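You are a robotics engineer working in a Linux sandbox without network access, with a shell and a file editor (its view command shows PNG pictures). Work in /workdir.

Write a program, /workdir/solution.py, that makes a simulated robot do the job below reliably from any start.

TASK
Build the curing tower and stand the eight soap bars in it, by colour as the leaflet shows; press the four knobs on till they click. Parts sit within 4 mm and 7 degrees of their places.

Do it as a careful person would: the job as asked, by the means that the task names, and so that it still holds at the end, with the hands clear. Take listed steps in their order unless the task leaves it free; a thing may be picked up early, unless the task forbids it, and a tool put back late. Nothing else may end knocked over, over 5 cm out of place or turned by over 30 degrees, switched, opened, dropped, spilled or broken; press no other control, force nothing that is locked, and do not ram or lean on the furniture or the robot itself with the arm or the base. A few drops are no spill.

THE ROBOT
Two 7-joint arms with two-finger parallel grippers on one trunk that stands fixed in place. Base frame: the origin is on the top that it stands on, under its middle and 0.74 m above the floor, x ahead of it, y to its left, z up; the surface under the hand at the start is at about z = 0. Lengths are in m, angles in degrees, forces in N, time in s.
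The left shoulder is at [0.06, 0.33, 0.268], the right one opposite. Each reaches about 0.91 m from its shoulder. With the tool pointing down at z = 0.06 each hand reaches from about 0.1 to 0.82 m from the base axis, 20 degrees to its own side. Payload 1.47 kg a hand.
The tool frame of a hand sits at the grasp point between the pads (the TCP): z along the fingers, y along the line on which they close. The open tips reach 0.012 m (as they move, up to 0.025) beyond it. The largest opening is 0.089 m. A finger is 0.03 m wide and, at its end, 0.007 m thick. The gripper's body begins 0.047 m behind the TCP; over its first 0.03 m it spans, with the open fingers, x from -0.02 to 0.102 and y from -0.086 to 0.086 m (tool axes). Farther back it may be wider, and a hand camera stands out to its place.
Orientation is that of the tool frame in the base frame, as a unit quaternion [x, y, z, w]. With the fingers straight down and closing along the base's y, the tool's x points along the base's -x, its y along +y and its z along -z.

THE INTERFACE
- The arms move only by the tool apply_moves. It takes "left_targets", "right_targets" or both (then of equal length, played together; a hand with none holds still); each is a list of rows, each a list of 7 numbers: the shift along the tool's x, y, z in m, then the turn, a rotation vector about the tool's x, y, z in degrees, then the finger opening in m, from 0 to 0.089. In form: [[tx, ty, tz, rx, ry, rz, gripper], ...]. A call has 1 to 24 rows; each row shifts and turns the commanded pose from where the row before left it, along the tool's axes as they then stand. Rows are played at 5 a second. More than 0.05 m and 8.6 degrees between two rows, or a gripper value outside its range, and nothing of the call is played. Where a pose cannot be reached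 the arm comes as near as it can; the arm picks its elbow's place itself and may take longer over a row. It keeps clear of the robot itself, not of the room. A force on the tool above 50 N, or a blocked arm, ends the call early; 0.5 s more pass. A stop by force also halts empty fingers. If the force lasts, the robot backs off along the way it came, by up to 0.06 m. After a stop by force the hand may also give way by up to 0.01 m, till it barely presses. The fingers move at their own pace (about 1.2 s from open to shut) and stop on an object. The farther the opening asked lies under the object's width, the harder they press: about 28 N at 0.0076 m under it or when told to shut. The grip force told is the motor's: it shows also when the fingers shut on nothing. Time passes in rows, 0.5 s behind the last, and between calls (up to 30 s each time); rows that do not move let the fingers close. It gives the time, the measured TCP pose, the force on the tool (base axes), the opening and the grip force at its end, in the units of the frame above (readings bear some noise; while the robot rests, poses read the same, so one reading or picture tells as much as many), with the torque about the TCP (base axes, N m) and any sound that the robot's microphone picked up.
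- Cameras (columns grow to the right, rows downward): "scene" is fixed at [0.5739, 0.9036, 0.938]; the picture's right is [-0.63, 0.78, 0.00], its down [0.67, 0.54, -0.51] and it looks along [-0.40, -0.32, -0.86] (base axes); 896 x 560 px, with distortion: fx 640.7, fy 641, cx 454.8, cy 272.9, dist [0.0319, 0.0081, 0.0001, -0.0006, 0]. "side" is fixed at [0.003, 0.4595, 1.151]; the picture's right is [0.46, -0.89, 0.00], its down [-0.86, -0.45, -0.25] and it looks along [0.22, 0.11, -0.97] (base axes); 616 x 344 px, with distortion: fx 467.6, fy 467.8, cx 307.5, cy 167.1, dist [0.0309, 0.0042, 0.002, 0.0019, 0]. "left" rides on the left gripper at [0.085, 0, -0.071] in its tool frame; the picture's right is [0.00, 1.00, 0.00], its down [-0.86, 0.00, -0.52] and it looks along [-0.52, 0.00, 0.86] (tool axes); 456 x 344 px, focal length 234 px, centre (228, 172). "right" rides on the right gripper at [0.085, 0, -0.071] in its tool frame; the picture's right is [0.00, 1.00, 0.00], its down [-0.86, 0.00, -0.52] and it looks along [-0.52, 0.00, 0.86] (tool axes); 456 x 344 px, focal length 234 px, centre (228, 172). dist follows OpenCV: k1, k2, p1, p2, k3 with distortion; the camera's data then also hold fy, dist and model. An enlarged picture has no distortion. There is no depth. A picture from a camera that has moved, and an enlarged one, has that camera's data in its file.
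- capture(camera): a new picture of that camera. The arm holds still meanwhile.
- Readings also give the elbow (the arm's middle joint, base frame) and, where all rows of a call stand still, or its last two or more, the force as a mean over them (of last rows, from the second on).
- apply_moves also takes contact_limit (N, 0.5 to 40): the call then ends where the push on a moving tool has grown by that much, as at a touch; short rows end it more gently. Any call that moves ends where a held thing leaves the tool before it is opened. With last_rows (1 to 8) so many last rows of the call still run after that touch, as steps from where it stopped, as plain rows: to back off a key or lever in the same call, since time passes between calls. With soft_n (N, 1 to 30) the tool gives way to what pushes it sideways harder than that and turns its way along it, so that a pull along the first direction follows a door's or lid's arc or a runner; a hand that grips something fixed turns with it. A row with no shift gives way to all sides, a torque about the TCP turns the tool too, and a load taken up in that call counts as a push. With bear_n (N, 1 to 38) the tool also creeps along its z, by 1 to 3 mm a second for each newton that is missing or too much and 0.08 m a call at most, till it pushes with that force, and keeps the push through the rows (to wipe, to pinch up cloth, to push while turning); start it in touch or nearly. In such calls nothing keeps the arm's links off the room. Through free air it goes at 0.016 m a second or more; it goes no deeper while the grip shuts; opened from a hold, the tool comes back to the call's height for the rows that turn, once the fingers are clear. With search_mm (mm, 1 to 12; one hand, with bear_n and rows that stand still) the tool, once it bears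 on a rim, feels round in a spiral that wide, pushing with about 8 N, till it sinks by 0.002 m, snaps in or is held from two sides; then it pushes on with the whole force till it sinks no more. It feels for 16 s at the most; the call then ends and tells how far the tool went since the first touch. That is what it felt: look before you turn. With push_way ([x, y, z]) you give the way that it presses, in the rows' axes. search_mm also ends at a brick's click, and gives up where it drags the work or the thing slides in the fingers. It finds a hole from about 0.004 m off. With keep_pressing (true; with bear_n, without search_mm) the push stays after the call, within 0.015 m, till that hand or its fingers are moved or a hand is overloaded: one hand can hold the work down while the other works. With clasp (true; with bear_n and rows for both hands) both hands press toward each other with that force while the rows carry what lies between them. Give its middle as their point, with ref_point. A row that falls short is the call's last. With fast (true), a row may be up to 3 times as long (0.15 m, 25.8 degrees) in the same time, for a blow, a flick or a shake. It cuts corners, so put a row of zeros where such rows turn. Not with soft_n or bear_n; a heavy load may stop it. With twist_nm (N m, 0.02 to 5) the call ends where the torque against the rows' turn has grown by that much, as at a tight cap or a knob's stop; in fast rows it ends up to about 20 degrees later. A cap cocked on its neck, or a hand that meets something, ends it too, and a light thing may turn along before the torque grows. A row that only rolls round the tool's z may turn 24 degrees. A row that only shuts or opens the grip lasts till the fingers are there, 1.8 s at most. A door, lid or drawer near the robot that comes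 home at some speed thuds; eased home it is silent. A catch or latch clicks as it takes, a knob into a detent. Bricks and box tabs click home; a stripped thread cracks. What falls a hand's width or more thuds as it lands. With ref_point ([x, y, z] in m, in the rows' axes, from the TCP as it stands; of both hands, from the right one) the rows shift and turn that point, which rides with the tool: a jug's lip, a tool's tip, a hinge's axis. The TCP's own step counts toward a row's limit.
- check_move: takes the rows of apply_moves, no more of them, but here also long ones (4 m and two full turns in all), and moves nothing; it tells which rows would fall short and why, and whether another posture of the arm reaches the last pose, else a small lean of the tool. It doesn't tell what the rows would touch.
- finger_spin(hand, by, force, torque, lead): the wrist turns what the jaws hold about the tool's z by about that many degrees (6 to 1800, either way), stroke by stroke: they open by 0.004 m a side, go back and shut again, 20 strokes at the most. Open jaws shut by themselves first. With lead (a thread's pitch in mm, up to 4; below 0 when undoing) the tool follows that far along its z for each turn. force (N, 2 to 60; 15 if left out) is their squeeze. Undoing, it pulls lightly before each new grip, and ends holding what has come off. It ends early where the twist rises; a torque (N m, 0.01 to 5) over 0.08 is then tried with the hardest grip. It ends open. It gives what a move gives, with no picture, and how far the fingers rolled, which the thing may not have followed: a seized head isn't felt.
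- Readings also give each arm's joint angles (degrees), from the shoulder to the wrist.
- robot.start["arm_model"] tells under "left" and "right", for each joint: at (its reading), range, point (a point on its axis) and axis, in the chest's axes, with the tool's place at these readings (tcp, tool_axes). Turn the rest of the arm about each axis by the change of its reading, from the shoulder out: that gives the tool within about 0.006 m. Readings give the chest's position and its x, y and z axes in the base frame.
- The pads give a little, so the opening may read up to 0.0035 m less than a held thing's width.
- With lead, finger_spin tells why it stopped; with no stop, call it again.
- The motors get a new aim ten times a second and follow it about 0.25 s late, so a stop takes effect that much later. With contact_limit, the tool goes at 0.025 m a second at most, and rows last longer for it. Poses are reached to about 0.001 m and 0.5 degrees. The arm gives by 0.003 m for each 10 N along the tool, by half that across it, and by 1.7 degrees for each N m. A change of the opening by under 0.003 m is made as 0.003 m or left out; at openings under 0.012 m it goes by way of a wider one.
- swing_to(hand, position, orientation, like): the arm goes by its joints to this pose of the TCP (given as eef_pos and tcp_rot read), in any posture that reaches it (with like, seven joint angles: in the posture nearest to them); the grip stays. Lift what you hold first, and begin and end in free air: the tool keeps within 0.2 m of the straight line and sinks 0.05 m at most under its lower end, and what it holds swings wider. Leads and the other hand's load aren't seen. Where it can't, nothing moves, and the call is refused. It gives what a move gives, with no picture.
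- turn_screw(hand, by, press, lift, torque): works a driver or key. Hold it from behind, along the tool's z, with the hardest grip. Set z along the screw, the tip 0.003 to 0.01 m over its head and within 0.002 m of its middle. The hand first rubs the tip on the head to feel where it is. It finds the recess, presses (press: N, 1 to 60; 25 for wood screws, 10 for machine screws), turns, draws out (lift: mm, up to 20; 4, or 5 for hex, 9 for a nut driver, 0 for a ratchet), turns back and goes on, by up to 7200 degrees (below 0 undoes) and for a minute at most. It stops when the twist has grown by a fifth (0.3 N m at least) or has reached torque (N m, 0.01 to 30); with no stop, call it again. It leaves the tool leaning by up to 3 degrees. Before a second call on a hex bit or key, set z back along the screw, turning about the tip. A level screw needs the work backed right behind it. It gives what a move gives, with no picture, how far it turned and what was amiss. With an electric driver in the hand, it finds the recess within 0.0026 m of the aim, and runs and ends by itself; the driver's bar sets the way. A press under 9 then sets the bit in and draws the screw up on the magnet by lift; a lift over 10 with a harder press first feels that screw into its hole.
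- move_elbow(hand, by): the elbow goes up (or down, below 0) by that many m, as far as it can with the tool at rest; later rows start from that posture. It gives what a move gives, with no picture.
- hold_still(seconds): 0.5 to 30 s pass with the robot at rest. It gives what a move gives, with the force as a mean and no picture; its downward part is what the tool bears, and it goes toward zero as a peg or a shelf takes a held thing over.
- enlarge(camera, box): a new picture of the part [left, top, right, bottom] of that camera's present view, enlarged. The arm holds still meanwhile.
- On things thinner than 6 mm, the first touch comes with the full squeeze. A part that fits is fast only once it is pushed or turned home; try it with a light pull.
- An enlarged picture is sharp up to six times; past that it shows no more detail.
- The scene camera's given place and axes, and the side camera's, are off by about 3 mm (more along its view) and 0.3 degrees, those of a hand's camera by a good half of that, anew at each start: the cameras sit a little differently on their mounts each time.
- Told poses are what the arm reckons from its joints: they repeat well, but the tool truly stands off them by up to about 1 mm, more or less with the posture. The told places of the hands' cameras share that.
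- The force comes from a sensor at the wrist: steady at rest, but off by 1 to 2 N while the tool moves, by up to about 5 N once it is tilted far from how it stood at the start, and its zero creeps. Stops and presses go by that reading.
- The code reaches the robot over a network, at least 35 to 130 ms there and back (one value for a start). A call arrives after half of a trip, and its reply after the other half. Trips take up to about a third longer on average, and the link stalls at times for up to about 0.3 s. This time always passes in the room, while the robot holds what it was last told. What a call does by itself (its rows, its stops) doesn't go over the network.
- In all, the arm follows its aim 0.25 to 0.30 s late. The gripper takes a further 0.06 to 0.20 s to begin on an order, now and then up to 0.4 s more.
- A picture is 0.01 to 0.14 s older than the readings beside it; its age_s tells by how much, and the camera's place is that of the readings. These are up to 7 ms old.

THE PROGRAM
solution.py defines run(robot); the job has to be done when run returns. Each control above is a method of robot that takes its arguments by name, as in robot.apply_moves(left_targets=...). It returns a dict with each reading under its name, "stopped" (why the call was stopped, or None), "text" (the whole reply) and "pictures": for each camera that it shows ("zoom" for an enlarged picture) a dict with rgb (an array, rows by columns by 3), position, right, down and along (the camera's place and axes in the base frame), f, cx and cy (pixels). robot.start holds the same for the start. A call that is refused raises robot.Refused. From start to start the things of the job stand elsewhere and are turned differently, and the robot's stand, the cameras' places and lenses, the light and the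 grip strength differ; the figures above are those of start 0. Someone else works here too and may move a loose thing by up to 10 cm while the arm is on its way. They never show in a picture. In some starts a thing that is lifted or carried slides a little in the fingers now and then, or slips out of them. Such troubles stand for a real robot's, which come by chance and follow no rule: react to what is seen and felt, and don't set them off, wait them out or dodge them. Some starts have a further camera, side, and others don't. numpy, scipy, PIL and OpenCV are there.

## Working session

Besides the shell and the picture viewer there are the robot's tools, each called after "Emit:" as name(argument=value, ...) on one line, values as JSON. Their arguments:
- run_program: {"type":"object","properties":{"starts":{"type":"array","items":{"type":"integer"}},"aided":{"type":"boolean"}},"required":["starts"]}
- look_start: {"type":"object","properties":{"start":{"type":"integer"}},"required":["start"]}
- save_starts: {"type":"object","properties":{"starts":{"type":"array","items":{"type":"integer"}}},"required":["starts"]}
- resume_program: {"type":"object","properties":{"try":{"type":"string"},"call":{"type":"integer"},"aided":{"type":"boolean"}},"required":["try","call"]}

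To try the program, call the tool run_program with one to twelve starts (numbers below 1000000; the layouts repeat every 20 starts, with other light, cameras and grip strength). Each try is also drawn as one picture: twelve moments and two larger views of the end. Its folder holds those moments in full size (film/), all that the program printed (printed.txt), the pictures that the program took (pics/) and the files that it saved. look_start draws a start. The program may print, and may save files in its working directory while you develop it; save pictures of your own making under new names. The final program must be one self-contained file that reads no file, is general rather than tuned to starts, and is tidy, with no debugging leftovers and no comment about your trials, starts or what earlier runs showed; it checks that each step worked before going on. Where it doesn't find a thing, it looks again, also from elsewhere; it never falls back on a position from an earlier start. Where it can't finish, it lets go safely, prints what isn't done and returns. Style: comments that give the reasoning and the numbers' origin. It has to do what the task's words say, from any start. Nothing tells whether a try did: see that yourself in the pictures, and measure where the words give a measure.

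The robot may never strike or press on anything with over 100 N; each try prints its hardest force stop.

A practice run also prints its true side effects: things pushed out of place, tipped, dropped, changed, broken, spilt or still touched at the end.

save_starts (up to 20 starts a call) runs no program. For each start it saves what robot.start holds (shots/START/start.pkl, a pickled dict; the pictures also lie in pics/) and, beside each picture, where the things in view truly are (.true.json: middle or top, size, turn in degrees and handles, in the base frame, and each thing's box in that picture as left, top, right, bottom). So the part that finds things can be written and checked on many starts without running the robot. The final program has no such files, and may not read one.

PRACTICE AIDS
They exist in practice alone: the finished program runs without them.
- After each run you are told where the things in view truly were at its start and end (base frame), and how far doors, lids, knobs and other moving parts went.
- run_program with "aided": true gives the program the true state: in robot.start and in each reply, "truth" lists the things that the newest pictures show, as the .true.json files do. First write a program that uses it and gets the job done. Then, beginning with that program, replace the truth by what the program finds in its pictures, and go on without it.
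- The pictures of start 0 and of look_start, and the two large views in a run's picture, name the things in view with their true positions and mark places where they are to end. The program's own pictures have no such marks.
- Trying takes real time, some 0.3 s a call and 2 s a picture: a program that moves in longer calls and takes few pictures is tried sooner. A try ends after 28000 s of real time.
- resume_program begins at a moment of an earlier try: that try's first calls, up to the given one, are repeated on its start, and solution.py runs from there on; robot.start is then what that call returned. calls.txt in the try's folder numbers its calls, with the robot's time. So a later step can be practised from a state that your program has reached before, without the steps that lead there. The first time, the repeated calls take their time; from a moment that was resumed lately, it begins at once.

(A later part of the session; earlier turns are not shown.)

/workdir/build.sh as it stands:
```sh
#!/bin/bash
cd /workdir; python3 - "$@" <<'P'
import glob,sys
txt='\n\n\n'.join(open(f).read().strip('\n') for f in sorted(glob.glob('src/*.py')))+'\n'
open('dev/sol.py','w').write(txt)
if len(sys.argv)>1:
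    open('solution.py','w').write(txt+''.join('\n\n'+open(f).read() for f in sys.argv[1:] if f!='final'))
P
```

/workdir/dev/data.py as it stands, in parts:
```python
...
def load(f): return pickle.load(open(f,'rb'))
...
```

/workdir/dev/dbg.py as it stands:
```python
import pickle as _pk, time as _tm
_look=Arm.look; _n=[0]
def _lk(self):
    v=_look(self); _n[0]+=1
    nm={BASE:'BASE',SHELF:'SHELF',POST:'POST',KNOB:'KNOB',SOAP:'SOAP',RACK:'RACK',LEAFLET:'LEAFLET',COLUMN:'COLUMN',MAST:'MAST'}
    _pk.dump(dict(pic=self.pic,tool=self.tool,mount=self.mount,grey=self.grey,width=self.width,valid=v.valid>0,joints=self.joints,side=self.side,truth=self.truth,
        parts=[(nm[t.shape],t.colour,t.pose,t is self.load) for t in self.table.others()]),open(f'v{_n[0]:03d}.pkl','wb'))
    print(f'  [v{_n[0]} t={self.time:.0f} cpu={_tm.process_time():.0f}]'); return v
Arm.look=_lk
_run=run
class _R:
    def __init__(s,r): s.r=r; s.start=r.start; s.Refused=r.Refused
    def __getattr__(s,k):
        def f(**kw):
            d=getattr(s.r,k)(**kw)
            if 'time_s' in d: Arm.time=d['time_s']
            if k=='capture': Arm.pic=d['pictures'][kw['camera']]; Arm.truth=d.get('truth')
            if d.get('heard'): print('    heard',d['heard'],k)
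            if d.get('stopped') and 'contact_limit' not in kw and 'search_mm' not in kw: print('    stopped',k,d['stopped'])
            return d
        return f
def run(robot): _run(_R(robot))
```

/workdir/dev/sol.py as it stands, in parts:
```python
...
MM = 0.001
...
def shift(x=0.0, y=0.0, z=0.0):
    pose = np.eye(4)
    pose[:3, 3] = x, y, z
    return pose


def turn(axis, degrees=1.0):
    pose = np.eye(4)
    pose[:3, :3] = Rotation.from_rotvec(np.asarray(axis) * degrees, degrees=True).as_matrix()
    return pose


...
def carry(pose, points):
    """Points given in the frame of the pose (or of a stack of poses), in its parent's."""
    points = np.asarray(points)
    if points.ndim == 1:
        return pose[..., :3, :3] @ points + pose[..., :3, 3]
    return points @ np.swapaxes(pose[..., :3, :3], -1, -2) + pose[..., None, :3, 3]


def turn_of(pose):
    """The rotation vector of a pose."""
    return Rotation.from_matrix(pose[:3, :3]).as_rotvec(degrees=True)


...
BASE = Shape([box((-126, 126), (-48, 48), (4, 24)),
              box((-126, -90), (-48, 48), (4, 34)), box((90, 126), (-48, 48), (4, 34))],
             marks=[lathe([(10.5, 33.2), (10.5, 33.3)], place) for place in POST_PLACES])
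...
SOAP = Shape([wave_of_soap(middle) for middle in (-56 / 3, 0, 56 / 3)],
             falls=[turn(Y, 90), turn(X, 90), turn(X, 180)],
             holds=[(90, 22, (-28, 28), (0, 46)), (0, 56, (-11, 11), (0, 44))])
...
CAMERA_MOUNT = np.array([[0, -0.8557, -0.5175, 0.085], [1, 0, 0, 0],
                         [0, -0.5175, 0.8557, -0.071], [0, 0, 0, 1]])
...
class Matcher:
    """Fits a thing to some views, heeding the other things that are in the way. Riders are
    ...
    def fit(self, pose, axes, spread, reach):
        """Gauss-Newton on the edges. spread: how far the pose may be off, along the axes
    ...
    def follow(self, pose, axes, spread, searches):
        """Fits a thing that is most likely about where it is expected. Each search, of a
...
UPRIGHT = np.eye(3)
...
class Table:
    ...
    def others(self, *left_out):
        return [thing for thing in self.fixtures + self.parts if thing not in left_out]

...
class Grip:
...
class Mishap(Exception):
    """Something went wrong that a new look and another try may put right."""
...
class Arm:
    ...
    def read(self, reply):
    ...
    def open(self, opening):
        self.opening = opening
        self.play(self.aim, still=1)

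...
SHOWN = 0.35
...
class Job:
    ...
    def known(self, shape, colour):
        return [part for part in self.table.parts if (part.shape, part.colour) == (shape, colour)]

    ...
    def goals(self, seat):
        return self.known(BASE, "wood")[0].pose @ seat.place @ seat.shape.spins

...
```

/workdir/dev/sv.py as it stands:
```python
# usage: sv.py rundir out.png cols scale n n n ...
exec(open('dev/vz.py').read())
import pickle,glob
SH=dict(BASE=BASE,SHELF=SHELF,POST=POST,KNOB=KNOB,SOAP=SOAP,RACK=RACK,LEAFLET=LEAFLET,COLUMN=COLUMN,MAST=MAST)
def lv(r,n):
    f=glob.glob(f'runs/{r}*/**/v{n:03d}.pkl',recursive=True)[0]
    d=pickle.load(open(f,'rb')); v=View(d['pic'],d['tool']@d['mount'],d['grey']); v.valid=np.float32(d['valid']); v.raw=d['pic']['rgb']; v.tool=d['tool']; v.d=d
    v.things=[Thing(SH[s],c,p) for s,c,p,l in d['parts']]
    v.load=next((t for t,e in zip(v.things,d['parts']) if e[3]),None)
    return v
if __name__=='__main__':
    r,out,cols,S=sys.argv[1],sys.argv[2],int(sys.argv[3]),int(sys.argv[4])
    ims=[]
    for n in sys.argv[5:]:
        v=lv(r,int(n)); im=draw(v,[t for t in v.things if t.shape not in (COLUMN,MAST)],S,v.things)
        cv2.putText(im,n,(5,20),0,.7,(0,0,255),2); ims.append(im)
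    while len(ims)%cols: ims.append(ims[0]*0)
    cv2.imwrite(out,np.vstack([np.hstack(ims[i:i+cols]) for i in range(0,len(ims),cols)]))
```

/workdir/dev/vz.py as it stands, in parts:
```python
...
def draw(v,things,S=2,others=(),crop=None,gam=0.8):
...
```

```bash
cd /workdir && cat > dev/ed.py <<'E'
def sub(f,a,b,c=1):
    f=f if '/' in f else __import__('glob').glob(f'src/{f}_*')[0]
    s=open(f).read(); assert s.count(a)>=1,(f,a); open(f,'w').write(s.replace(a,b) if c==0 else s.replace(a,b,c))
def between(f,a,b,new):
    f=f if '/' in f else __import__('glob').glob(f'src/{f}_*')[0]
    s=open(f).read(); i=s.index(a); j=s.index(b,i+1) if b else len(s); open(f,'w').write(s[:i]+new+s[j:])
E
python3 - <<'E'
exec(open('dev/ed.py').read())
between('i','        matcher = Matcher(part, [view], self.table.others(part))\n        for reach, swing in ((0.005, 5)','    def goals(','''        pose, score = Matcher(part, [view], self.table.others(part)).follow(
            part.pose, axes, (3, 1.5, 0.2, 0.1, 0.1, 1.5), ((0.008, 6), (0.025, 40)))
        print(f"  load score {score:.2f} shift {(axes @ (carry(pose, part.shape.centre) - part.centre) / MM).round(1)} turn {(axes @ turn_of(pose @ inv(part.pose))).round(1)}") #DEBUG
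        if score > SHOWN:
            part.pose, arm.grip = pose, Grip(inv(pose) @ arm.tool, arm.grip.width)

    def sight_tower(self, view):
        """Measures the place of the base, with all that is seated on it."""
        base, = self.known(BASE, "wood")
        seated = [seat.part for seat in self.seats if seat.part]
        pose, score = Matcher(base, [view], self.table.others(base), seated).follow(
            base.pose, UPRIGHT, (2, 2, 0.5, 0.05, 0.05, 0.7), ((0.008, 3), (0.12, 40)))
        print(f"  tower score {score:.2f} shift {((pose - base.pose)[:3, 3] / MM).round(1)} turn {turn_of(pose @ inv(base.pose))[2]:.2f}") #DEBUG
        if score < SHOWN:
            raise Mishap("the tower is not to be seen")
        motion = pose @ inv(base.pose)
        for part in [base] + seated:
            part.pose = motion @ part.pose

''')
E
cat > /tmp/q.py <<'E'
import sys; sys.argv=['x']; __name__='x'
exec(open('dev/sv.py').read())
import time
B=shift(.215,.5)@turn(Z,-90)
for n in [8,9,12,13,16,17,20,21,24,25,30,31,33]:
    v=lv('015',n); base=next(t for t in v.things if t.shape is BASE)
    rid=[t for t in v.things if t.shape is SOAP and norm((t.centre-base.centre)[:2])<.08 and t is not v.load]
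    if (base.pose[:3,0]@B[:3,0])<0: B=B@turn(Z,180)
    m=B@inv(base.pose)
    for t in [base]+rid: t.pose=m@t.pose
    t0=time.time()
    p,s=Matcher(base,[v],[t for t in v.things if t is not base],rid).follow(B,UPRIGHT,(2,2,.5,.05,.05,.7),((.008,3),(.12,40)))
    print(n,len(rid),f'{s:.2f}',(p-B)[:3,3]/MM,turn_of(p@inv(B))[2].round(2),f'{time.time()-t0:.1f}s')
E
./build.sh dev/dbg.py; python3 /tmp/q.py
```

```text
8 0 0.82 [ 0.7   0.41 -0.2 ] 0.03 0.0s
9 0 0.89 [ 0.32  0.55 -0.09] 0.02 0.0s
12 1 0.94 [ 1.01  0.47 -0.21] 0.01 0.0s
13 1 0.97 [ 1.44  0.39 -0.28] -0.05 0.0s
16 2 0.91 [ 0.83  0.59 -0.32] -0.05 0.1s
17 2 0.94 [ 1.37  0.2  -0.29] 0.04 0.1s
20 3 0.85 [-0.89  0.28 -0.17] -0.0 0.1s
21 3 0.91 [-1.14  0.17 -0.18] 0.04 0.1s
24 4 0.79 [-0.81  0.02 -0.15] 0.06 0.1s
25 4 0.78 [ 0.5  -0.12 -0.05] -0.09 0.1s
30 4 0.82 [-0.46 -0.17 -0.12] -0.0 0.1s
31 4 0.79 [ 0.29 -0.29 -0.05] -0.25 0.1s
33 4 0.82 [ 0.11  0.04 -0.04] -0.33 0.1s
```

Emit:
run_program(starts=[0], aided=true)

```text
start 0: the program ran to its end; ended at 618 s after 601 calls; force stops 0; side effects: none; picture: runs/016_start0/film.png
truly, at the start (base frame, m): tower base middle [0.215, 0.5, 0.017], turned -90.0 degrees; slatted shelf middle [0.359, 0.511, 0.019], turned -97.0 degrees; tower post middle [0.24, 0.306, 0.066], turned -90.0 degrees; tower post middle [0.24, 0.254, 0.066], turned -90.0 degrees; tower post middle [0.24, 0.202, 0.066], turned -90.0 degrees; tower post middle [0.24, 0.15, 0.066], turned -90.0 degrees; purple soap bar middle [0.098, 0.617, 0.024], turned -63.0 degrees; green soap bar middle [0.368, 0.701, 0.024], turned -133.0 degrees; green soap bar middle [0.071, 0.744, 0.024], turned 135.0 degrees; purple soap bar middle [0.39, 0.781, 0.024], turned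 155.0 degrees; yellow soap bar middle [0.179, 0.754, 0.024], turned -112.0 degrees; pink soap bar middle [0.268, 0.84, 0.024], turned -87.0 degrees; pink soap bar middle [0.159, 0.687, 0.024], turned -115.0 degrees; yellow soap bar middle [0.251, 0.658, 0.024], turned -89.0 degrees; post knob middle [0.09, 0.446, 0.012], turned 23.0 degrees; post knob middle [0.34, 0.319, 0.012], turned -11.0 degrees
truly, at the end (base frame, m): tower base middle [0.215, 0.5, 0.017], turned -90.0 degrees; slatted shelf middle [0.102, 0.553, 0.032], turned -75.0 degrees; tower post middle [0.486, 0.612, 0.01], turned -177.0 degrees; tower post middle [0.184, 0.392, 0.072], turned -43.0 degrees; tower post middle [0.247, 0.608, 0.072], turned 1.0 degrees; tower post middle [0.184, 0.608, 0.072], turned 20.0 degrees; purple soap bar middle [0.215, 0.434, 0.041], turned -90.0 degrees; green soap bar middle [0.215, 0.486, 0.035], turned -90.0 degrees; green soap bar middle [0.22, 0.524, 0.04], turned 90.0 degrees; purple soap bar middle [0.215, 0.566, 0.041], turned 90.0 degrees; yellow soap bar middle [0.179, 0.754, 0.024], turned -112.0 degrees; pink soap bar middle [0.268, 0.84, 0.024], turned -87.0 degrees; pink soap bar middle [0.159, 0.687, 0.024], turned -115.0 degrees; yellow soap bar middle [0.251, 0.658, 0.024], turned -89.0 degrees; post knob middle [0.035, 0.428, 0.012], turned 33.0 degrees; post knob middle [0.34, 0.319, 0.012], turned -11.0 degrees
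 -0.  0.]
  tower score 0.80 shift [0.1 0.1 0. ] turn 0.02
  touch at [0.3 0.3 0.2]
  [v52 t=524 cpu=94]
  seated score 0.83 off [-0.2 -0.2 -0.1] [-0.1 -0.1  0.2]
== knob [-0.108 -0.031]
  take left at [0.294 0.315 0.012] width 0.0223 tool [ 0.  0. 27.] tilt 0
  [v53 t=533 cpu=95]
  review white 0.00 share 1.00 score 0.78 moved [ 0.2 -0.7]
  review white 0.05 share 1.00 score 0.94 moved [-0.4 -0.3]
  [v54 t=544 cpu=95]
  load score 0.14 shift [ 1.6 -9.4 -0. ] turn [ 0.   0.  -0.1]
  tower score 0.86 shift [ 0.4 -0.1 -0.2] turn 0.08
  [v55 t=548 cpu=96]
  load score 0.23 shift [ 0.6  0.2 -0. ] turn [-0.  0.  0.]
  tower score 0.69 shift [-1.1  0.  -0.3] turn 0.18
  touch at [ 0.6 -0.1  3.4]
  knob top at [ 0.2 -0.1  2.8]
    heard snap apply_moves
  pressed 20 [2.8 0.9 1.4] snap
knob: the arm did not get there: None
  take left at [0.245 0.392 0.131] width 0.0223 tool [ 0.  0. 27.] tilt 0
  [v56 t=571 cpu=98]
  review white 0.00 share 1.00 score 0.61 moved [-1.1 -0.1]
  review white 0.12 share 1.00 score 0.83 moved [ 0.4 -1.1]
  [v57 t=580 cpu=99]
  load score 0.13 shift [-2.4 -0.8 -0. ] turn [ 0.  0. -0.]
  tower score 0.29 shift [-0.3 -0.1  0. ] turn -0.17
knob: the tower is not to be seen
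  [v58 t=584 cpu=100]
  load score 0.15 shift [-2.5 -0.8 -0. ] turn [ 0.  0. -0.]
  tower score 0.30 shift [-0.3 -0.1  0. ] turn -0.16
knob: the tower is not to be seen
  [v59 t=587 cpu=102]
  load score 0.16 shift [-2.5 -0.8 -0. ] turn [ 0.  0. -0.]
  tower score 0.29 shift [-0.3 -0.2  0. ] turn -0.15
knob: the tower is not to be seen
  [v60 t=591 cpu=103]
  load score 0.13 shift [-2.3 -0.7 -0. ] turn [ 0.  0. -0.]
  tower score 0.30 shift [-0.3 -0.2  0. ] turn -0.16
knob: the tower is not to be seen
  [v61 t=594 cpu=105]
  load score 0.13 shift [-2.6 -0.9 -0. ] turn [ 0.  0. -0.]
  tower score 0.30 shift [-0.3 -0.2  0. ] turn -0.17
knob: the tower is not to be seen
  [v62 t=598 cpu=106]
  load score 0.08 shift [-2.5 -0.8 -0. ] turn [ 0.  0. -0.]
  tower score 0.32 shift [-0.3 -0.2  0. ] turn -0.14
knob: the tower is not to be seen
  [v63 t=602 cpu=108]
  load score 0.24 shift [-4.2 -0.2  0.2] turn [ -0.   -0.  -38.1]
  tower score 0.31 shift [-0.3 -0.1  0. ] turn -0.15
knob: the tower is not to be seen
    heard pop swing_to
  [v64 t=608 cpu=109]
  load score 0.82 shift [ 22.6 -14.1   0.5] turn [-0.  -0.  -5.6]
  [v65 t=615 cpu=109]
  review white 0.00 share 1.00 score 0.22 moved [-9.1  6.3]
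Not done: knob, knob, knob, knob, yellow bar, pink bar, pink bar, yellow bar
```

```bash
cd /workdir && sed -n '/== purple/,/== knob/p' runs/016_start0/printed.txt | grep -v review | grep -v '\[v' | cut -c1-110; grep -n "" runs/016_start0/calls.txt | sed -n '1,3p'; awk '$0 ~ /55[0-9]\.|56[0-9]\.|57[0-9]\./' runs/016_start0/calls.txt | cut -c1-260 | head -40
```

```text
== purple bar [-0.066  0.   ]
  take left at [0.098 0.617 0.024] width 0.022 tool [-0. -7. 51.] tilt 15
  load score 0.44 shift [ 0.2 -0.2  0. ] turn [ 0.  -0.  -0.1]
  tower score 0.95 shift [-0.4 -0.2 -0.1] turn -0.37
  load score 0.35 shift [-0.1  0.2  0. ] turn [ 0.   0.  -0.2]
  tower score 0.78 shift [ 0.2  0.1 -0.1] turn 0.10
  touch at [-0.9 -0.3  3.9]
  SEARCH to [-2.8  0.2 -0.4]
  seated score 0.78 off [ 0.   2.3 -1.1] [-0.1 -0.3  0.7]
== green bar [-0.024  0.   ]
  take left at [0.368 0.7   0.024] width 0.022 tool [ 0.  0. 48.] tilt 0
    stopped apply_moves stopped in row 1 (left hand): the held thing left the tool; the commanded pose is now 
green bar: the part slipped out of the fingers
found green [0.362 0.715 0.024] up 1.0 score 0.93
  take left at [0.362 0.715 0.024] width 0.022 tool [ 0.  0. 48.] tilt 0
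  load score 0.36 shift [-0.2 -0.5  0. ] turn [ 0. -0.  0.]
  tower score 0.93 shift [-0.7 -0.3 -0.3] turn 0.06
  load score 0.47 shift [ 2.3 -2.2  0. ] turn [ 0.   0.  -3.7]
  tower score 0.93 shift [-0.2  0.4 -0.3] turn -0.14
  touch at [0.5 0.  2.7]
  seated score 0.87 off [0.2 0.3 0.2] [-0.3 -0.3  0.1]
== green bar [0.024 0.   ]
  take left at [0.071 0.744 0.024] width 0.022 tool [ 0.  0. 47.] tilt 0
  load score 0.38 shift [-0.5 -0.1  0. ] turn [ 0. -0.  0.]
  tower score 0.86 shift [-0.2 -0.3 -0.1] turn 0.22
  load score 0.52 shift [ 4.5 -5.1 -0.1] turn [ -0.   -0.  -39.6]
  tower score 0.80 shift [-0.4 -0.1 -0. ] turn -0.13
  touch at [ 0.  -0.6 -4.2]
  seated score 0.76 off [-0.5 -6.4 -0.7] [-0.1 -0.1 -0. ]
green bar: the part sits askew
  take left at [0.22  0.524 0.04 ] width 0.022 tool [ 0.  0. 48.] tilt 0
  load score 0.52 shift [  8.1 -10.1  -0.3] turn [-0.  0.  4.]
  tower score 0.86 shift [ 0.6  0.  -0.1] turn 0.11
  load score 0.58 shift [-0.   0.1 -0. ] turn [-0.  0.  0.]
  tower score 0.84 shift [-0.4  0.1  0.1] turn -0.38
  touch at [-0.2 -0.4 -5.4]
  seated score 0.65 off [-0.9 -4.6 -0.3] [-0.2  0.1 -0.6]
green bar: the part sits askew
  take left at [0.219 0.524 0.04 ] width 0.022 tool [ 0.  0. 48.] tilt 0
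  load score 0.60 shift [ 8.9 -7.9 -0.1] turn [-0.   0.  -4.8]
  tower score 0.89 shift [ 0.1 -0.1 -0. ] turn 0.35
  load score 0.62 shift [ 0.   0.1 -0. ] turn [-0.   0.  -0.1]
  tower score 0.89 shift [-0.   0.2 -0.1] turn -0.02
  touch at [-0.1 -0.7 -5.2]
  seated score 0.65 off [-0.4 -0.8 -0. ] [-0.3 -0.3 -1. ]
== purple bar [0.066 0.   ]
  take left at [0.389 0.782 0.024] width 0.022 tool [ 0.  0. 48.] tilt 0
  load score 0.41 shift [-0.1  0.   0. ] turn [0. 0. 0.]
  tower score 0.77 shift [ 0.  -0.  -0.1] turn 0.07
  load score 0.47 shift [-0.1  0.   0. ] turn [0.  0.  0.1]
  tower score 0.71 shift [-0.6 -0.   0.1] turn -0.07
  touch at [-0.1 -0.3  0.2]
  seated score 0.85 off [-0.5  0.2 -0.4] [ 0.  -0.1 -0.6]
== post [-0.108 -0.031]
  take left at [0.24  0.306 0.066] width 0.02 tool [ 0.  0. 94.] tilt 0
  load score 0.76 shift [ 0.6 -0.7  0. ] turn [ 0.   0.1 -0.4]
  tower score 0.65 shift [ 0.5  0.1 -0. ] turn 0.04
  load score 0.74 shift [ 0.3 -0.4  0. ] turn [0.  0.1 0.2]
  tower score 0.68 shift [0.4 0.1 0.1] turn -0.26
  touch at [-0.  -0.4 19.4]
  SEARCH to [ 0.3 -0.1 -0.3]
  seated score 0.86 off [ 0.   0.7 -0.6] [ 0.1 -0.5 -0. ]
== post [-0.108  0.031]
  take left at [0.24  0.254 0.066] width 0.02 tool [-2.  0. 94.] tilt 8
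  load score 0.83 shift [ 1.3 -0.6  0.1] turn [ 0. -0. -0.]
  tower score 0.60 shift [ 0.3 -0.5  0.1] turn 0.23
  load score 0.75 shift [-0.1 -0.5 -0. ] turn [ 0.  -0.   0.6]
  tower score 0.62 shift [ 0.2 -0.1  0.1] turn -0.04
  touch at [ 0.2 -0.  19.9]
  SEARCH to [ 0.8 -2.4 -0.8]
  seated score 0.94 off [ 1.  -0.1 -0.8] [ 0.  -0.3  0. ]
== post [ 0.108 -0.031]
  take left at [0.24  0.203 0.066] width 0.02 tool [ 0.  0. 94.] tilt 0
  load score 0.60 shift [ 0.8 -0.7 -0. ] turn [0.  0.  0.3]
  tower score 0.87 shift [-0.5 -0.9 -0. ] turn -0.03
  load score 0.49 shift [ 0.3 -0.3  0.1] turn [-0.  -0.   0.3]
  tower score 0.96 shift [-0.2 -0.4 -0. ] turn 0.00
  touch at [-0.2  0.7 -0.6]
  seated score 0.66 off [-0.3  0.1 -0.3] [ 0.  -0.5  0. ]
== post [0.108 0.031]
  take left at [0.24  0.15  0.066] width 0.02 tool [ 0.  0. 94.] tilt 0
  load score 0.77 shift [ 0.4 -0.7  0. ] turn [-0.  -0.   0.4]
  tower score 0.84 shift [ 0.7  0.1 -0. ] turn -0.00
  load score 0.64 shift [ 0.4 -0.5  0. ] turn [ 0.  -0.   0.4]
  tower score 0.90 shift [ 0.1  0.1 -0.1] turn -0.04
  touch at [-0.4 -0.8 18.7]
  SEARCH to [-0.6 -2.6 -1.6]
  seated score 0.73 off [ 0.  -0.2 -0.4] [ 0.1 -0.3  0. ]
== shelf [0. 0.]
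  take left at [0.358 0.511 0.009] width 0.01 tool [ 0.  0. 44.] tilt 0
  load score 0.78 shift [ 0.3  0.3 -0. ] turn [0.  0.  0.2]
  tower score 0.85 shift [-0.5  1.3  0. ] turn -0.02
  load score 0.76 shift [ 0. -0.  0.] turn [ 0. -0.  0.]
  tower score 0.80 shift [0.1 0.1 0. ] turn 0.02
  touch at [0.3 0.3 0.2]
  seated score 0.83 off [-0.2 -0.2 -0.1] [-0.1 -0.1  0.2]
== knob [-0.108 -0.031]
1:1 0.9 s apply_moves
2:2 2.4 s apply_moves
3:3 5.3 s swing_to
539 550.2 s apply_moves
540 551.1 s apply_moves
541 553.1 s apply_moves
542 554.4 s apply_moves
543 555.6 s apply_moves
544 557.3 s apply_moves
545 558.1 s apply_moves
546 559.5 s apply_moves
547 562.0 s apply_moves
548 563.1 s apply_moves
549 564.5 s apply_moves
550 565.8 s check_move
551 566.1 s check_move
552 567.9 s apply_moves
553 568.9 s swing_to
554 569.8 s apply_moves
555 570.9 s hold_still
556 571.0 s capture
557 572.0 s apply_moves
558 574.5 s apply_moves
559 576.2 s apply_moves
560 577.4 s apply_moves
561 577.7 s check_move
562 578.7 s swing_to
563 579.9 s hold_still
```

View /workdir/runs/016_start0/film.png

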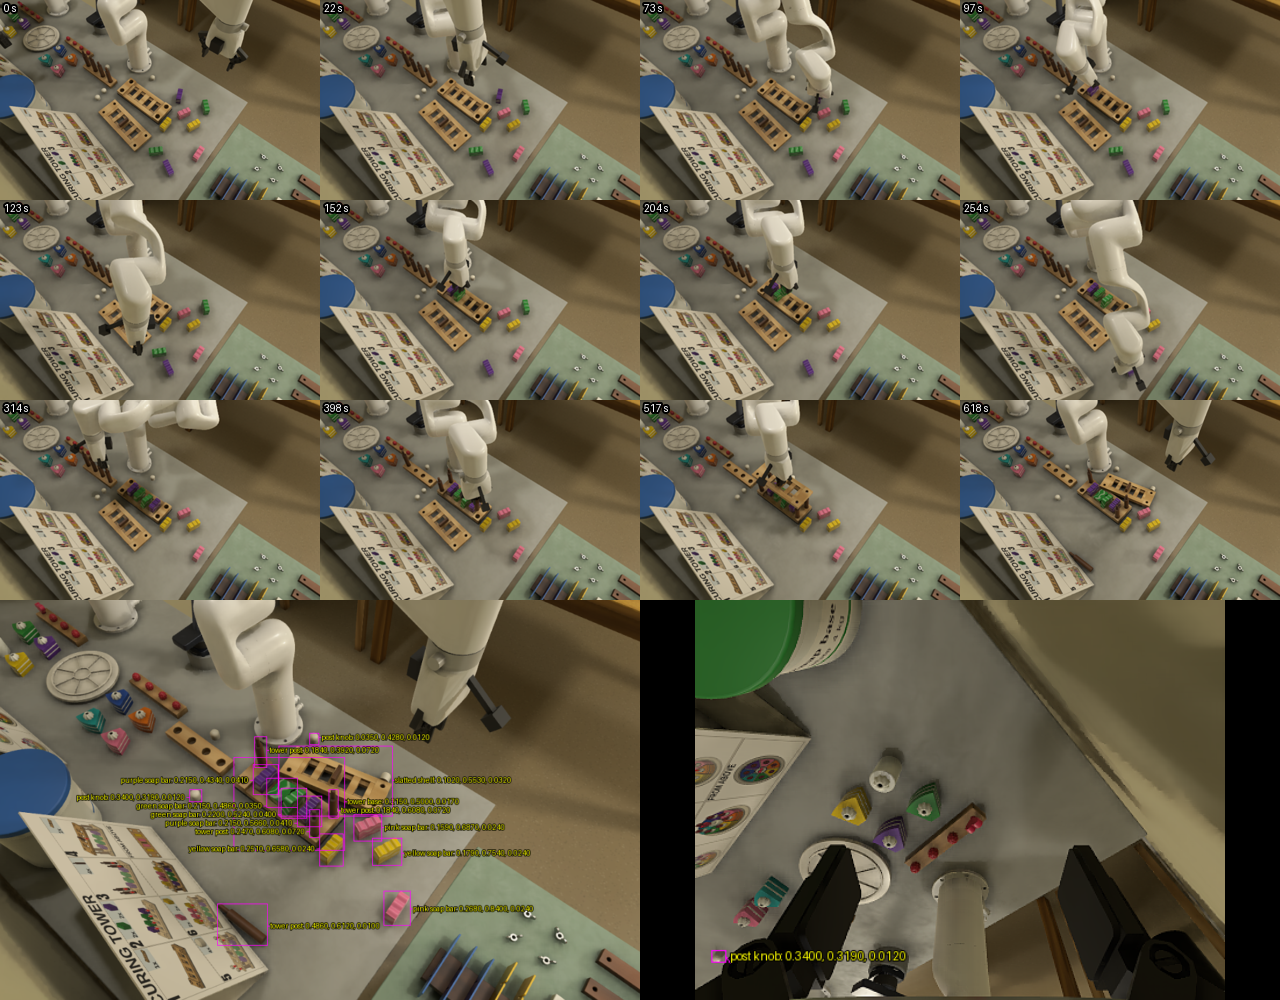

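```bash
cd /workdir && grep -n '\[v\|load\|==' runs/016_start0/printed.txt | sed -n '7,50p' | cut -c1-80 | tr '\n' ' ' | sed 's/ \+/ /g'; cat > /tmp/q.py <<'E'
import sys; N=sys.argv[1:]; sys.argv=['x']; __name__='x'
exec(open('dev/sv.py').read())
ims=[]
for n in N[1:]:
    v=lv(N[0],int(n)); im=draw(v,[v.load] if v.load else [],3,v.things,crop=(160,110,300,320)); cv2.putText(im,n,(5,20),0,.7,(0,0,255),2); ims.append(im)
while len(ims)%4: ims.append(ims[0]*0)
cv2.imwrite('/tmp/a.png',np.vstack([np.hstack(ims[i:i+4]) for i in range(0,len(ims),4)]))
E
cp /tmp/q.py dev/held.py; python3 dev/held.py 016 8 9 14 15 18 19 22 23
```

```text
25:== purple bar [-0.066 0. ] 27: [v7 t=67 cpu=25] 29: [v8 t=78 cpu=26] 30: load score 0.44 shift [ 0.2 -0.2 0. ] turn [ 0. -0. -0.1] 32: [v9 t=82 cpu=26] 33: load score 0.35 shift [-0.1 0.2 0. ] turn [ 0. 0. -0.2] 37: [v10 t=95 cpu=26] 39:== green bar [-0.024 0. ] 41: [v11 t=102 cpu=27] 46: [v12 t=116 cpu=27] 54: [v13 t=128 cpu=33] 57: [v14 t=140 cpu=34] 58: load score 0.36 shift [-0.2 -0.5 0. ] turn [ 0. -0. 0.] 60: [v15 t=144 cpu=34] 61: load score 0.47 shift [ 2.3 -2.2 0. ] turn [ 0. 0. -3.7] 64: [v16 t=152 cpu=34] 66:== green bar [0.024 0. ] 68: [v17 t=161 cpu=35] 72: [v18 t=174 cpu=35] 73: load score 0.38 shift [-0.5 -0.1 0. ] turn [ 0. -0. 0.] 75: [v19 t=177 cpu=36] 76: load score 0.52 shift [ 4.5 -5.1 -0.1] turn [ -0. -0. -39.6] 79: [v20 t=187 cpu=36] 83: [v21 t=194 cpu=36] 85: [v22 t=205 cpu=37] 86: load score 0.52 shift [ 8.1 -10.1 -0.3] turn [-0. 0. 4.] 88: [v23 t=208 cpu=37] 89: load score 0.58 shift [-0. 0.1 -0. ] turn [-0. 0. 0.] 92: [v24 t=216 cpu=37] 96: [v25 t=222 cpu=38] 98: [v26 t=232 cpu=38] 99: load score 0.60 shift [ 8.9 -7.9 -0.1] turn [-0. 0. -4.8] 101: [v27 t=236 cpu=38] 102: load score 0.62 shift [ 0. 0.1 -0. ] turn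 [-0. 0. -0.1] 105: [v28 t=243 cpu=39] 107:== purple bar [0.066 0. ] 109: [v29 t=250 cpu=39] 111: [v30 t=262 cpu=40] 112: load score 0.41 shift [-0.1 0. 0. ] turn [0. 0. 0.] 114: [v31 t=266 cpu=40] 115: load score 0.47 shift [-0.1 0. 0. ] turn [0. 0. 0.1] 118: [v32 t=274 cpu=41] 120:== post [-0.108 -0.031] 122: [v33 t=313 cpu=64] 
```

View /tmp/a.png

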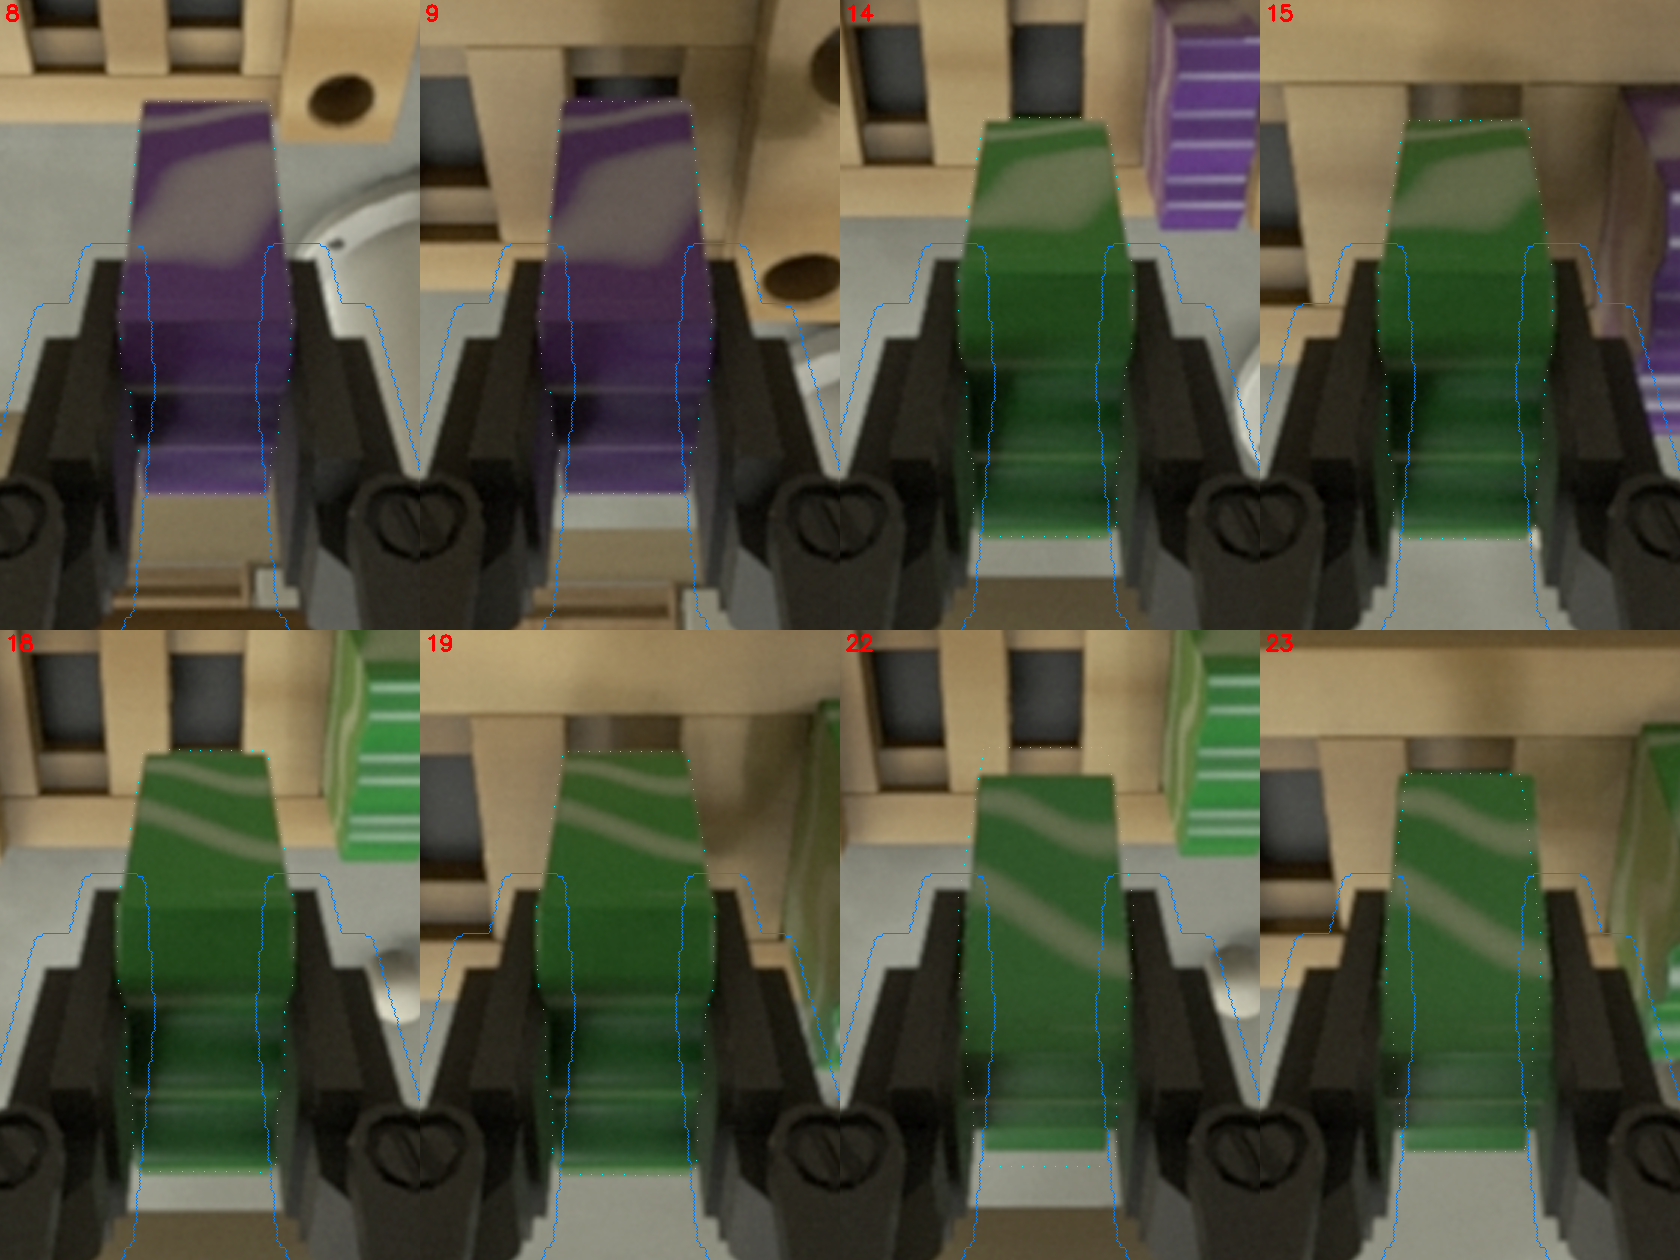

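```bash
cd /workdir && cat > /tmp/q.py <<'E'
import sys; sys.argv=['x']; __name__='x'
exec(open('dev/sv.py').read())
v=lv('016',22)
for o in v.d['truth']:
    if 'green' in o['name']: print(o)
v=lv('016',54)
for o in v.d['truth']:
    if 'knob' in o['name'] or 'post' in o['name']: print(o)
E
python3 /tmp/q.py; grep stopped runs/016_start0/printed.txt; python3 dev/held.py 016 34 35 42 43 54 55
```

```text
{'name': 'green soap bar', 'centre': [0.217, 0.477, 0.044], 'size': [0.022, 0.056, 0.048], 'yaw': -90.0, 'tilt': 8, 'foot_top_z': [0.017, 0.072]}
{'name': 'green soap bar', 'centre': [0.21, 0.525, 0.132], 'size': [0.022, 0.056, 0.048], 'yaw': 90.0, 'tilt': 24, 'foot_top_z': [0.098, 0.165]}
{'name': 'tower post', 'centre': [0.246, 0.392, 0.072], 'size': [0.02, 0.02, 0.12], 'yaw': -30.0, 'tilt': 0, 'foot_top_z': [0.012, 0.132]}
{'name': 'tower post', 'centre': [0.184, 0.392, 0.072], 'size': [0.02, 0.02, 0.12], 'yaw': -43.0, 'tilt': 0, 'foot_top_z': [0.012, 0.132]}
{'name': 'tower post', 'centre': [0.247, 0.608, 0.072], 'size': [0.02, 0.02, 0.12], 'yaw': 0.0, 'tilt': 0, 'foot_top_z': [0.012, 0.132]}
{'name': 'tower post', 'centre': [0.184, 0.608, 0.072], 'size': [0.02, 0.02, 0.12], 'yaw': 21.0, 'tilt': 0, 'foot_top_z': [0.012, 0.132]}
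{'name': 'post knob', 'centre': [0.09, 0.446, 0.012], 'size': [0.023, 0.023, 0.023], 'yaw': 23.0, 'tilt': 0, 'foot_top_z': [0.0, 0.023]}
{'name': 'post knob', 'centre': [0.34, 0.319, 0.012], 'size': [0.023, 0.023, 0.023], 'yaw': -11.0, 'tilt': 0, 'foot_top_z': [0.0, 0.023]}
    stopped apply_moves stopped in row 1 (left hand): the held thing left the tool; the commanded pose is now the measured one
```

View /tmp/a.png

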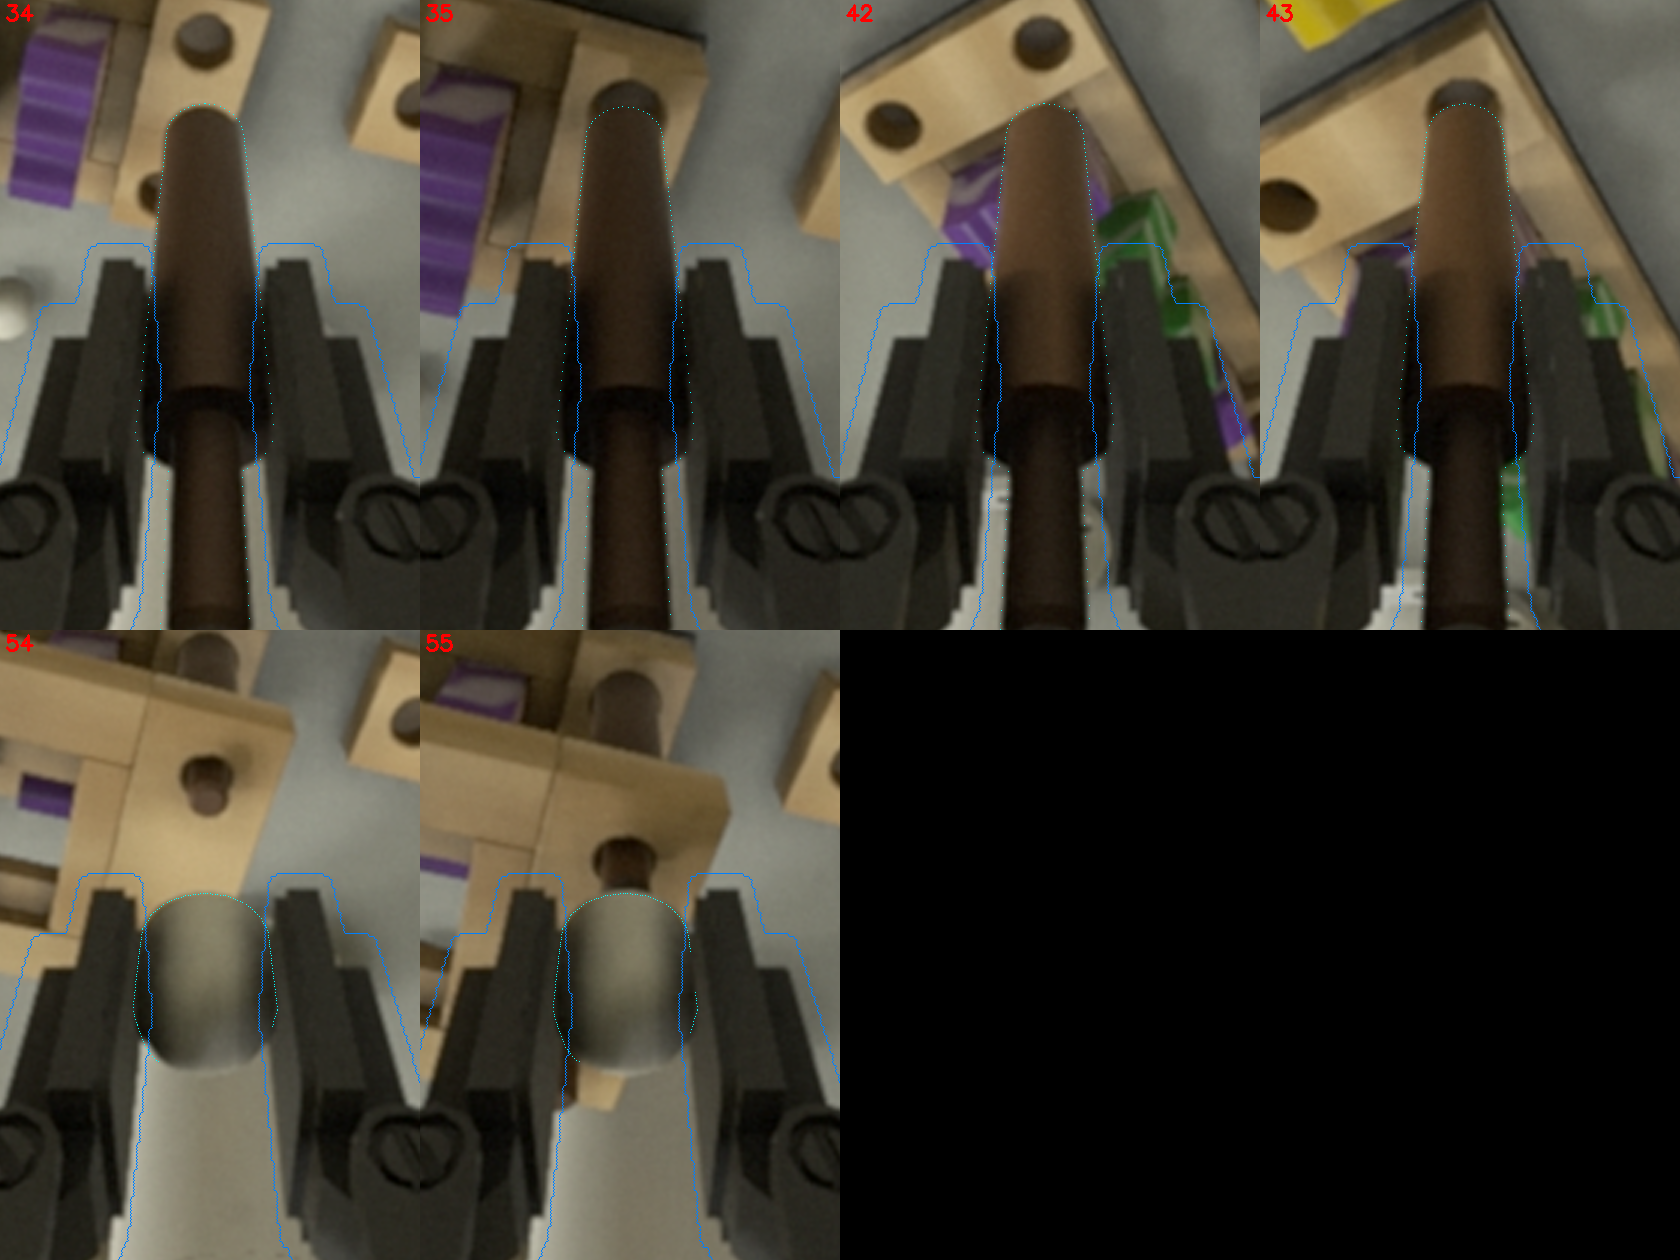

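```bash
cd /workdir && cat > /tmp/q.py <<'E'
import sys; sys.argv=['x']; __name__='x'
exec(open('dev/sv.py').read())
import json
T=json.load(open(glob.glob('shots/0/**/*scene*.true.json',recursive=True)[0]))
print([ (o) for o in (T if isinstance(T,list) else T['things'] if 'things' in T else T.values()) ][:1])
for r,N in (('015',[8,9,10,12,13,14,16,17,18,20,21,22,24,25]),('016',[8,9,10,14,15,16,30,31,32,34,35,42,43])):
  for n in N:
    v=lv(r,n); base=next(t for t in v.things if t.shape is BASE)
    B=shift(.215,.5)@turn(Z,-90)
    p=Matcher(base,[v],[t for t in v.things if t is not base]).fit(B,UPRIGHT,(5,5,.3,.05,.05,2),.003)
    p2=Matcher(base,[v],[t for t in v.things if t is not base]).fit(B,UPRIGHT,(5,5,5,.05,.05,2),.003)
    tr=''
    if v.load:
        o=min(v.d['truth'],key=lambda o:norm(o['centre']-v.load.centre)); tr=f"held {v.tool[:3,:3].T@(o['centre']-v.load.centre)/MM} tilt {o['tilt']}"
    print(r,n,'toolx',v.tool[:3,0],f'z {v.tool[2,3]:.2f}','err',(p-B)[:2,3]/MM,turn_of(p@inv(B))[2].round(2),'free z',(p2-B)[:3,3]/MM,tr)
print((v.d['mount']-CAMERA_MOUNT)[:3,3]/MM)
E
python3 /tmp/q.py
```

```text
[{'name': 'tower base', 'centre': [0.215, 0.5, 0.017], 'size': [0.256, 0.1, 0.034], 'yaw': -90.0, 'tilt': 0, 'foot_top_z': [0.0, 0.034], 'box': [327, 217, 482, 349]}]
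015 8 toolx [-0.97 -0.01  0.26] z 0.16 err [0.69 0.31] 0.03 free z [ 0.71  0.44 -0.59] held [ 0.51 -0.46 -0.54] tilt 0
015 9 toolx [-0.95 -0.    0.32] z 0.09 err [0.32 0.58] 0.03 free z [ 0.37  0.42 -0.45] held [ 1.9  -0.15 -0.8 ] tilt 3
015 10 toolx [-0.97 -0.    0.26] z 0.12 err [0.48 0.44] 0.01 free z [ 0.5   0.41 -0.11] 
015 12 toolx [-1. -0. -0.] z 0.15 err [1.03 0.43] 0.04 free z [ 1.12  0.46 -0.56] held [ 0.35 -0.66  4.77] tilt 0
015 13 toolx [-1.  0. -0.] z 0.09 err [1.46 0.51] -0.09 free z [ 1.56  0.48 -0.47] held [ 1.91  0.03 -2.29] tilt 0
015 14 toolx [-1.    0.    0.04] z 0.11 err [1.3  0.25] 0.03 free z [ 1.36  0.19 -0.41] 
015 16 toolx [-1.  0.  0.] z 0.15 err [0.82 0.63] 0.01 free z [ 0.89  0.48 -0.62] held [ 0.35 -0.55 -0.43] tilt 0
015 17 toolx [-1.    0.    0.04] z 0.09 err [1.37 0.12] 0.1 free z [ 1.48  0.31 -0.58] held [ 1.78 -0.44 -2.32] tilt 2
015 18 toolx [-1.    0.    0.06] z 0.12 err [1.04 0.33] -0.0 free z [ 1.12  0.26 -0.56] 
015 20 toolx [1. 0. 0.] z 0.15 err [-0.94  0.18] -0.02 free z [-0.99  0.15 -0.3 ] held [ 0.6   0.31 -0.43] tilt 0
015 21 toolx [ 1.  0. -0.] z 0.09 err [-1.23  0.22] -0.05 free z [-1.5   0.64 -1.1 ] held [ 1.96  0.4  -1.16] tilt 0
015 22 toolx [ 1.   -0.01  0.01] z 0.11 err [-0.94  0.04] -0.03 free z [-1.17  0.52 -1.16] 
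015 24 toolx [ 1.   -0.03  0.  ] z 0.20 err [-1.06 -0.1 ] 0.02 free z [-1.26  0.18 -0.8 ] held [ 1.17  0.06 -0.47] tilt 0
015 25 toolx [ 1.    0.   -0.01] z 0.14 err [0.63 0.04] -0.18 free z [0.89 0.17 0.71] held [ 2.62  0.08 -0.99] tilt 1
016 8 toolx [ 0.97  0.   -0.26] z 0.16 err [-0.22  0.25] -0.23 free z [-0.33  0.23 -0.17] held [ 1.92  0.49 -1.38] tilt 0
016 9 toolx [ 0.97 -0.   -0.26] z 0.09 err [-0.01  0.36] -0.11 free z [-0.02  0.36 -0.02] held [ 1.35  0.39 -0.47] tilt 0
016 10 toolx [ 0.97  0.01 -0.24] z 0.12 err [0.17 0.5 ] -0.04 free z [0.41 0.66 0.45] 
016 14 toolx [ 1.   -0.01 -0.  ] z 0.15 err [-0.69  0.13] -0.06 free z [-0.8   0.11 -0.49] held [ 0.55 -0.2  -0.73] tilt 0
016 15 toolx [ 1.  0. -0.] z 0.09 err [-0.46  0.45] -0.3 free z [-0.68  0.22 -0.64] held [0.63 0.49 0.15] tilt 0
016 16 toolx [1.   0.   0.07] z 0.12 err [-1.04  0.29] -0.03 free z [-1.13  0.27 -0.48] 
016 30 toolx [ 1.  0. -0.] z 0.15 err [-0.85  0.21] 0.01 free z [-0.92  0.23 -0.41] held [ 1.05  0.4  -1.03] tilt 0
016 31 toolx [ 1.  0. -0.] z 0.09 err [-1.43  0.14] -0.08 free z [-1.64  0.47 -0.72] held [ 1.32  0.29 -0.48] tilt 0
016 32 toolx [ 1.  0. -0.] z 0.11 err [-0.93  0.05] -0.03 free z [-1.08  0.33 -0.71] 
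016 34 toolx [0.97 0.26 0.  ] z 0.20 err [-0.58  0.18] 0.19 free z [-0.61  0.19 -0.09] held [ 0.37  0.48 -0.17] tilt 0
016 35 toolx [0.96 0.26 0.01] z 0.14 err [0.63 0.23] -0.02 free z [0.98 0.41 1.08] held [ 1.5   0.01 -0.33] tilt 1
016 42 toolx [ 0.5   0.87 -0.  ] z 0.20 err [-0.72 -0.87] -0.13 free z [-1.02 -1.12 -1.19] held [ 0.96  0.2  -0.47] tilt 0
016 43 toolx [ 0.5   0.87 -0.  ] z 0.14 err [-0.7  -1.17] -0.1 free z [-0.91 -1.46 -1.1 ] held [ 1.5   0.98 -1.38] tilt 0
[-2.38 -0.17  4.7 ]
```

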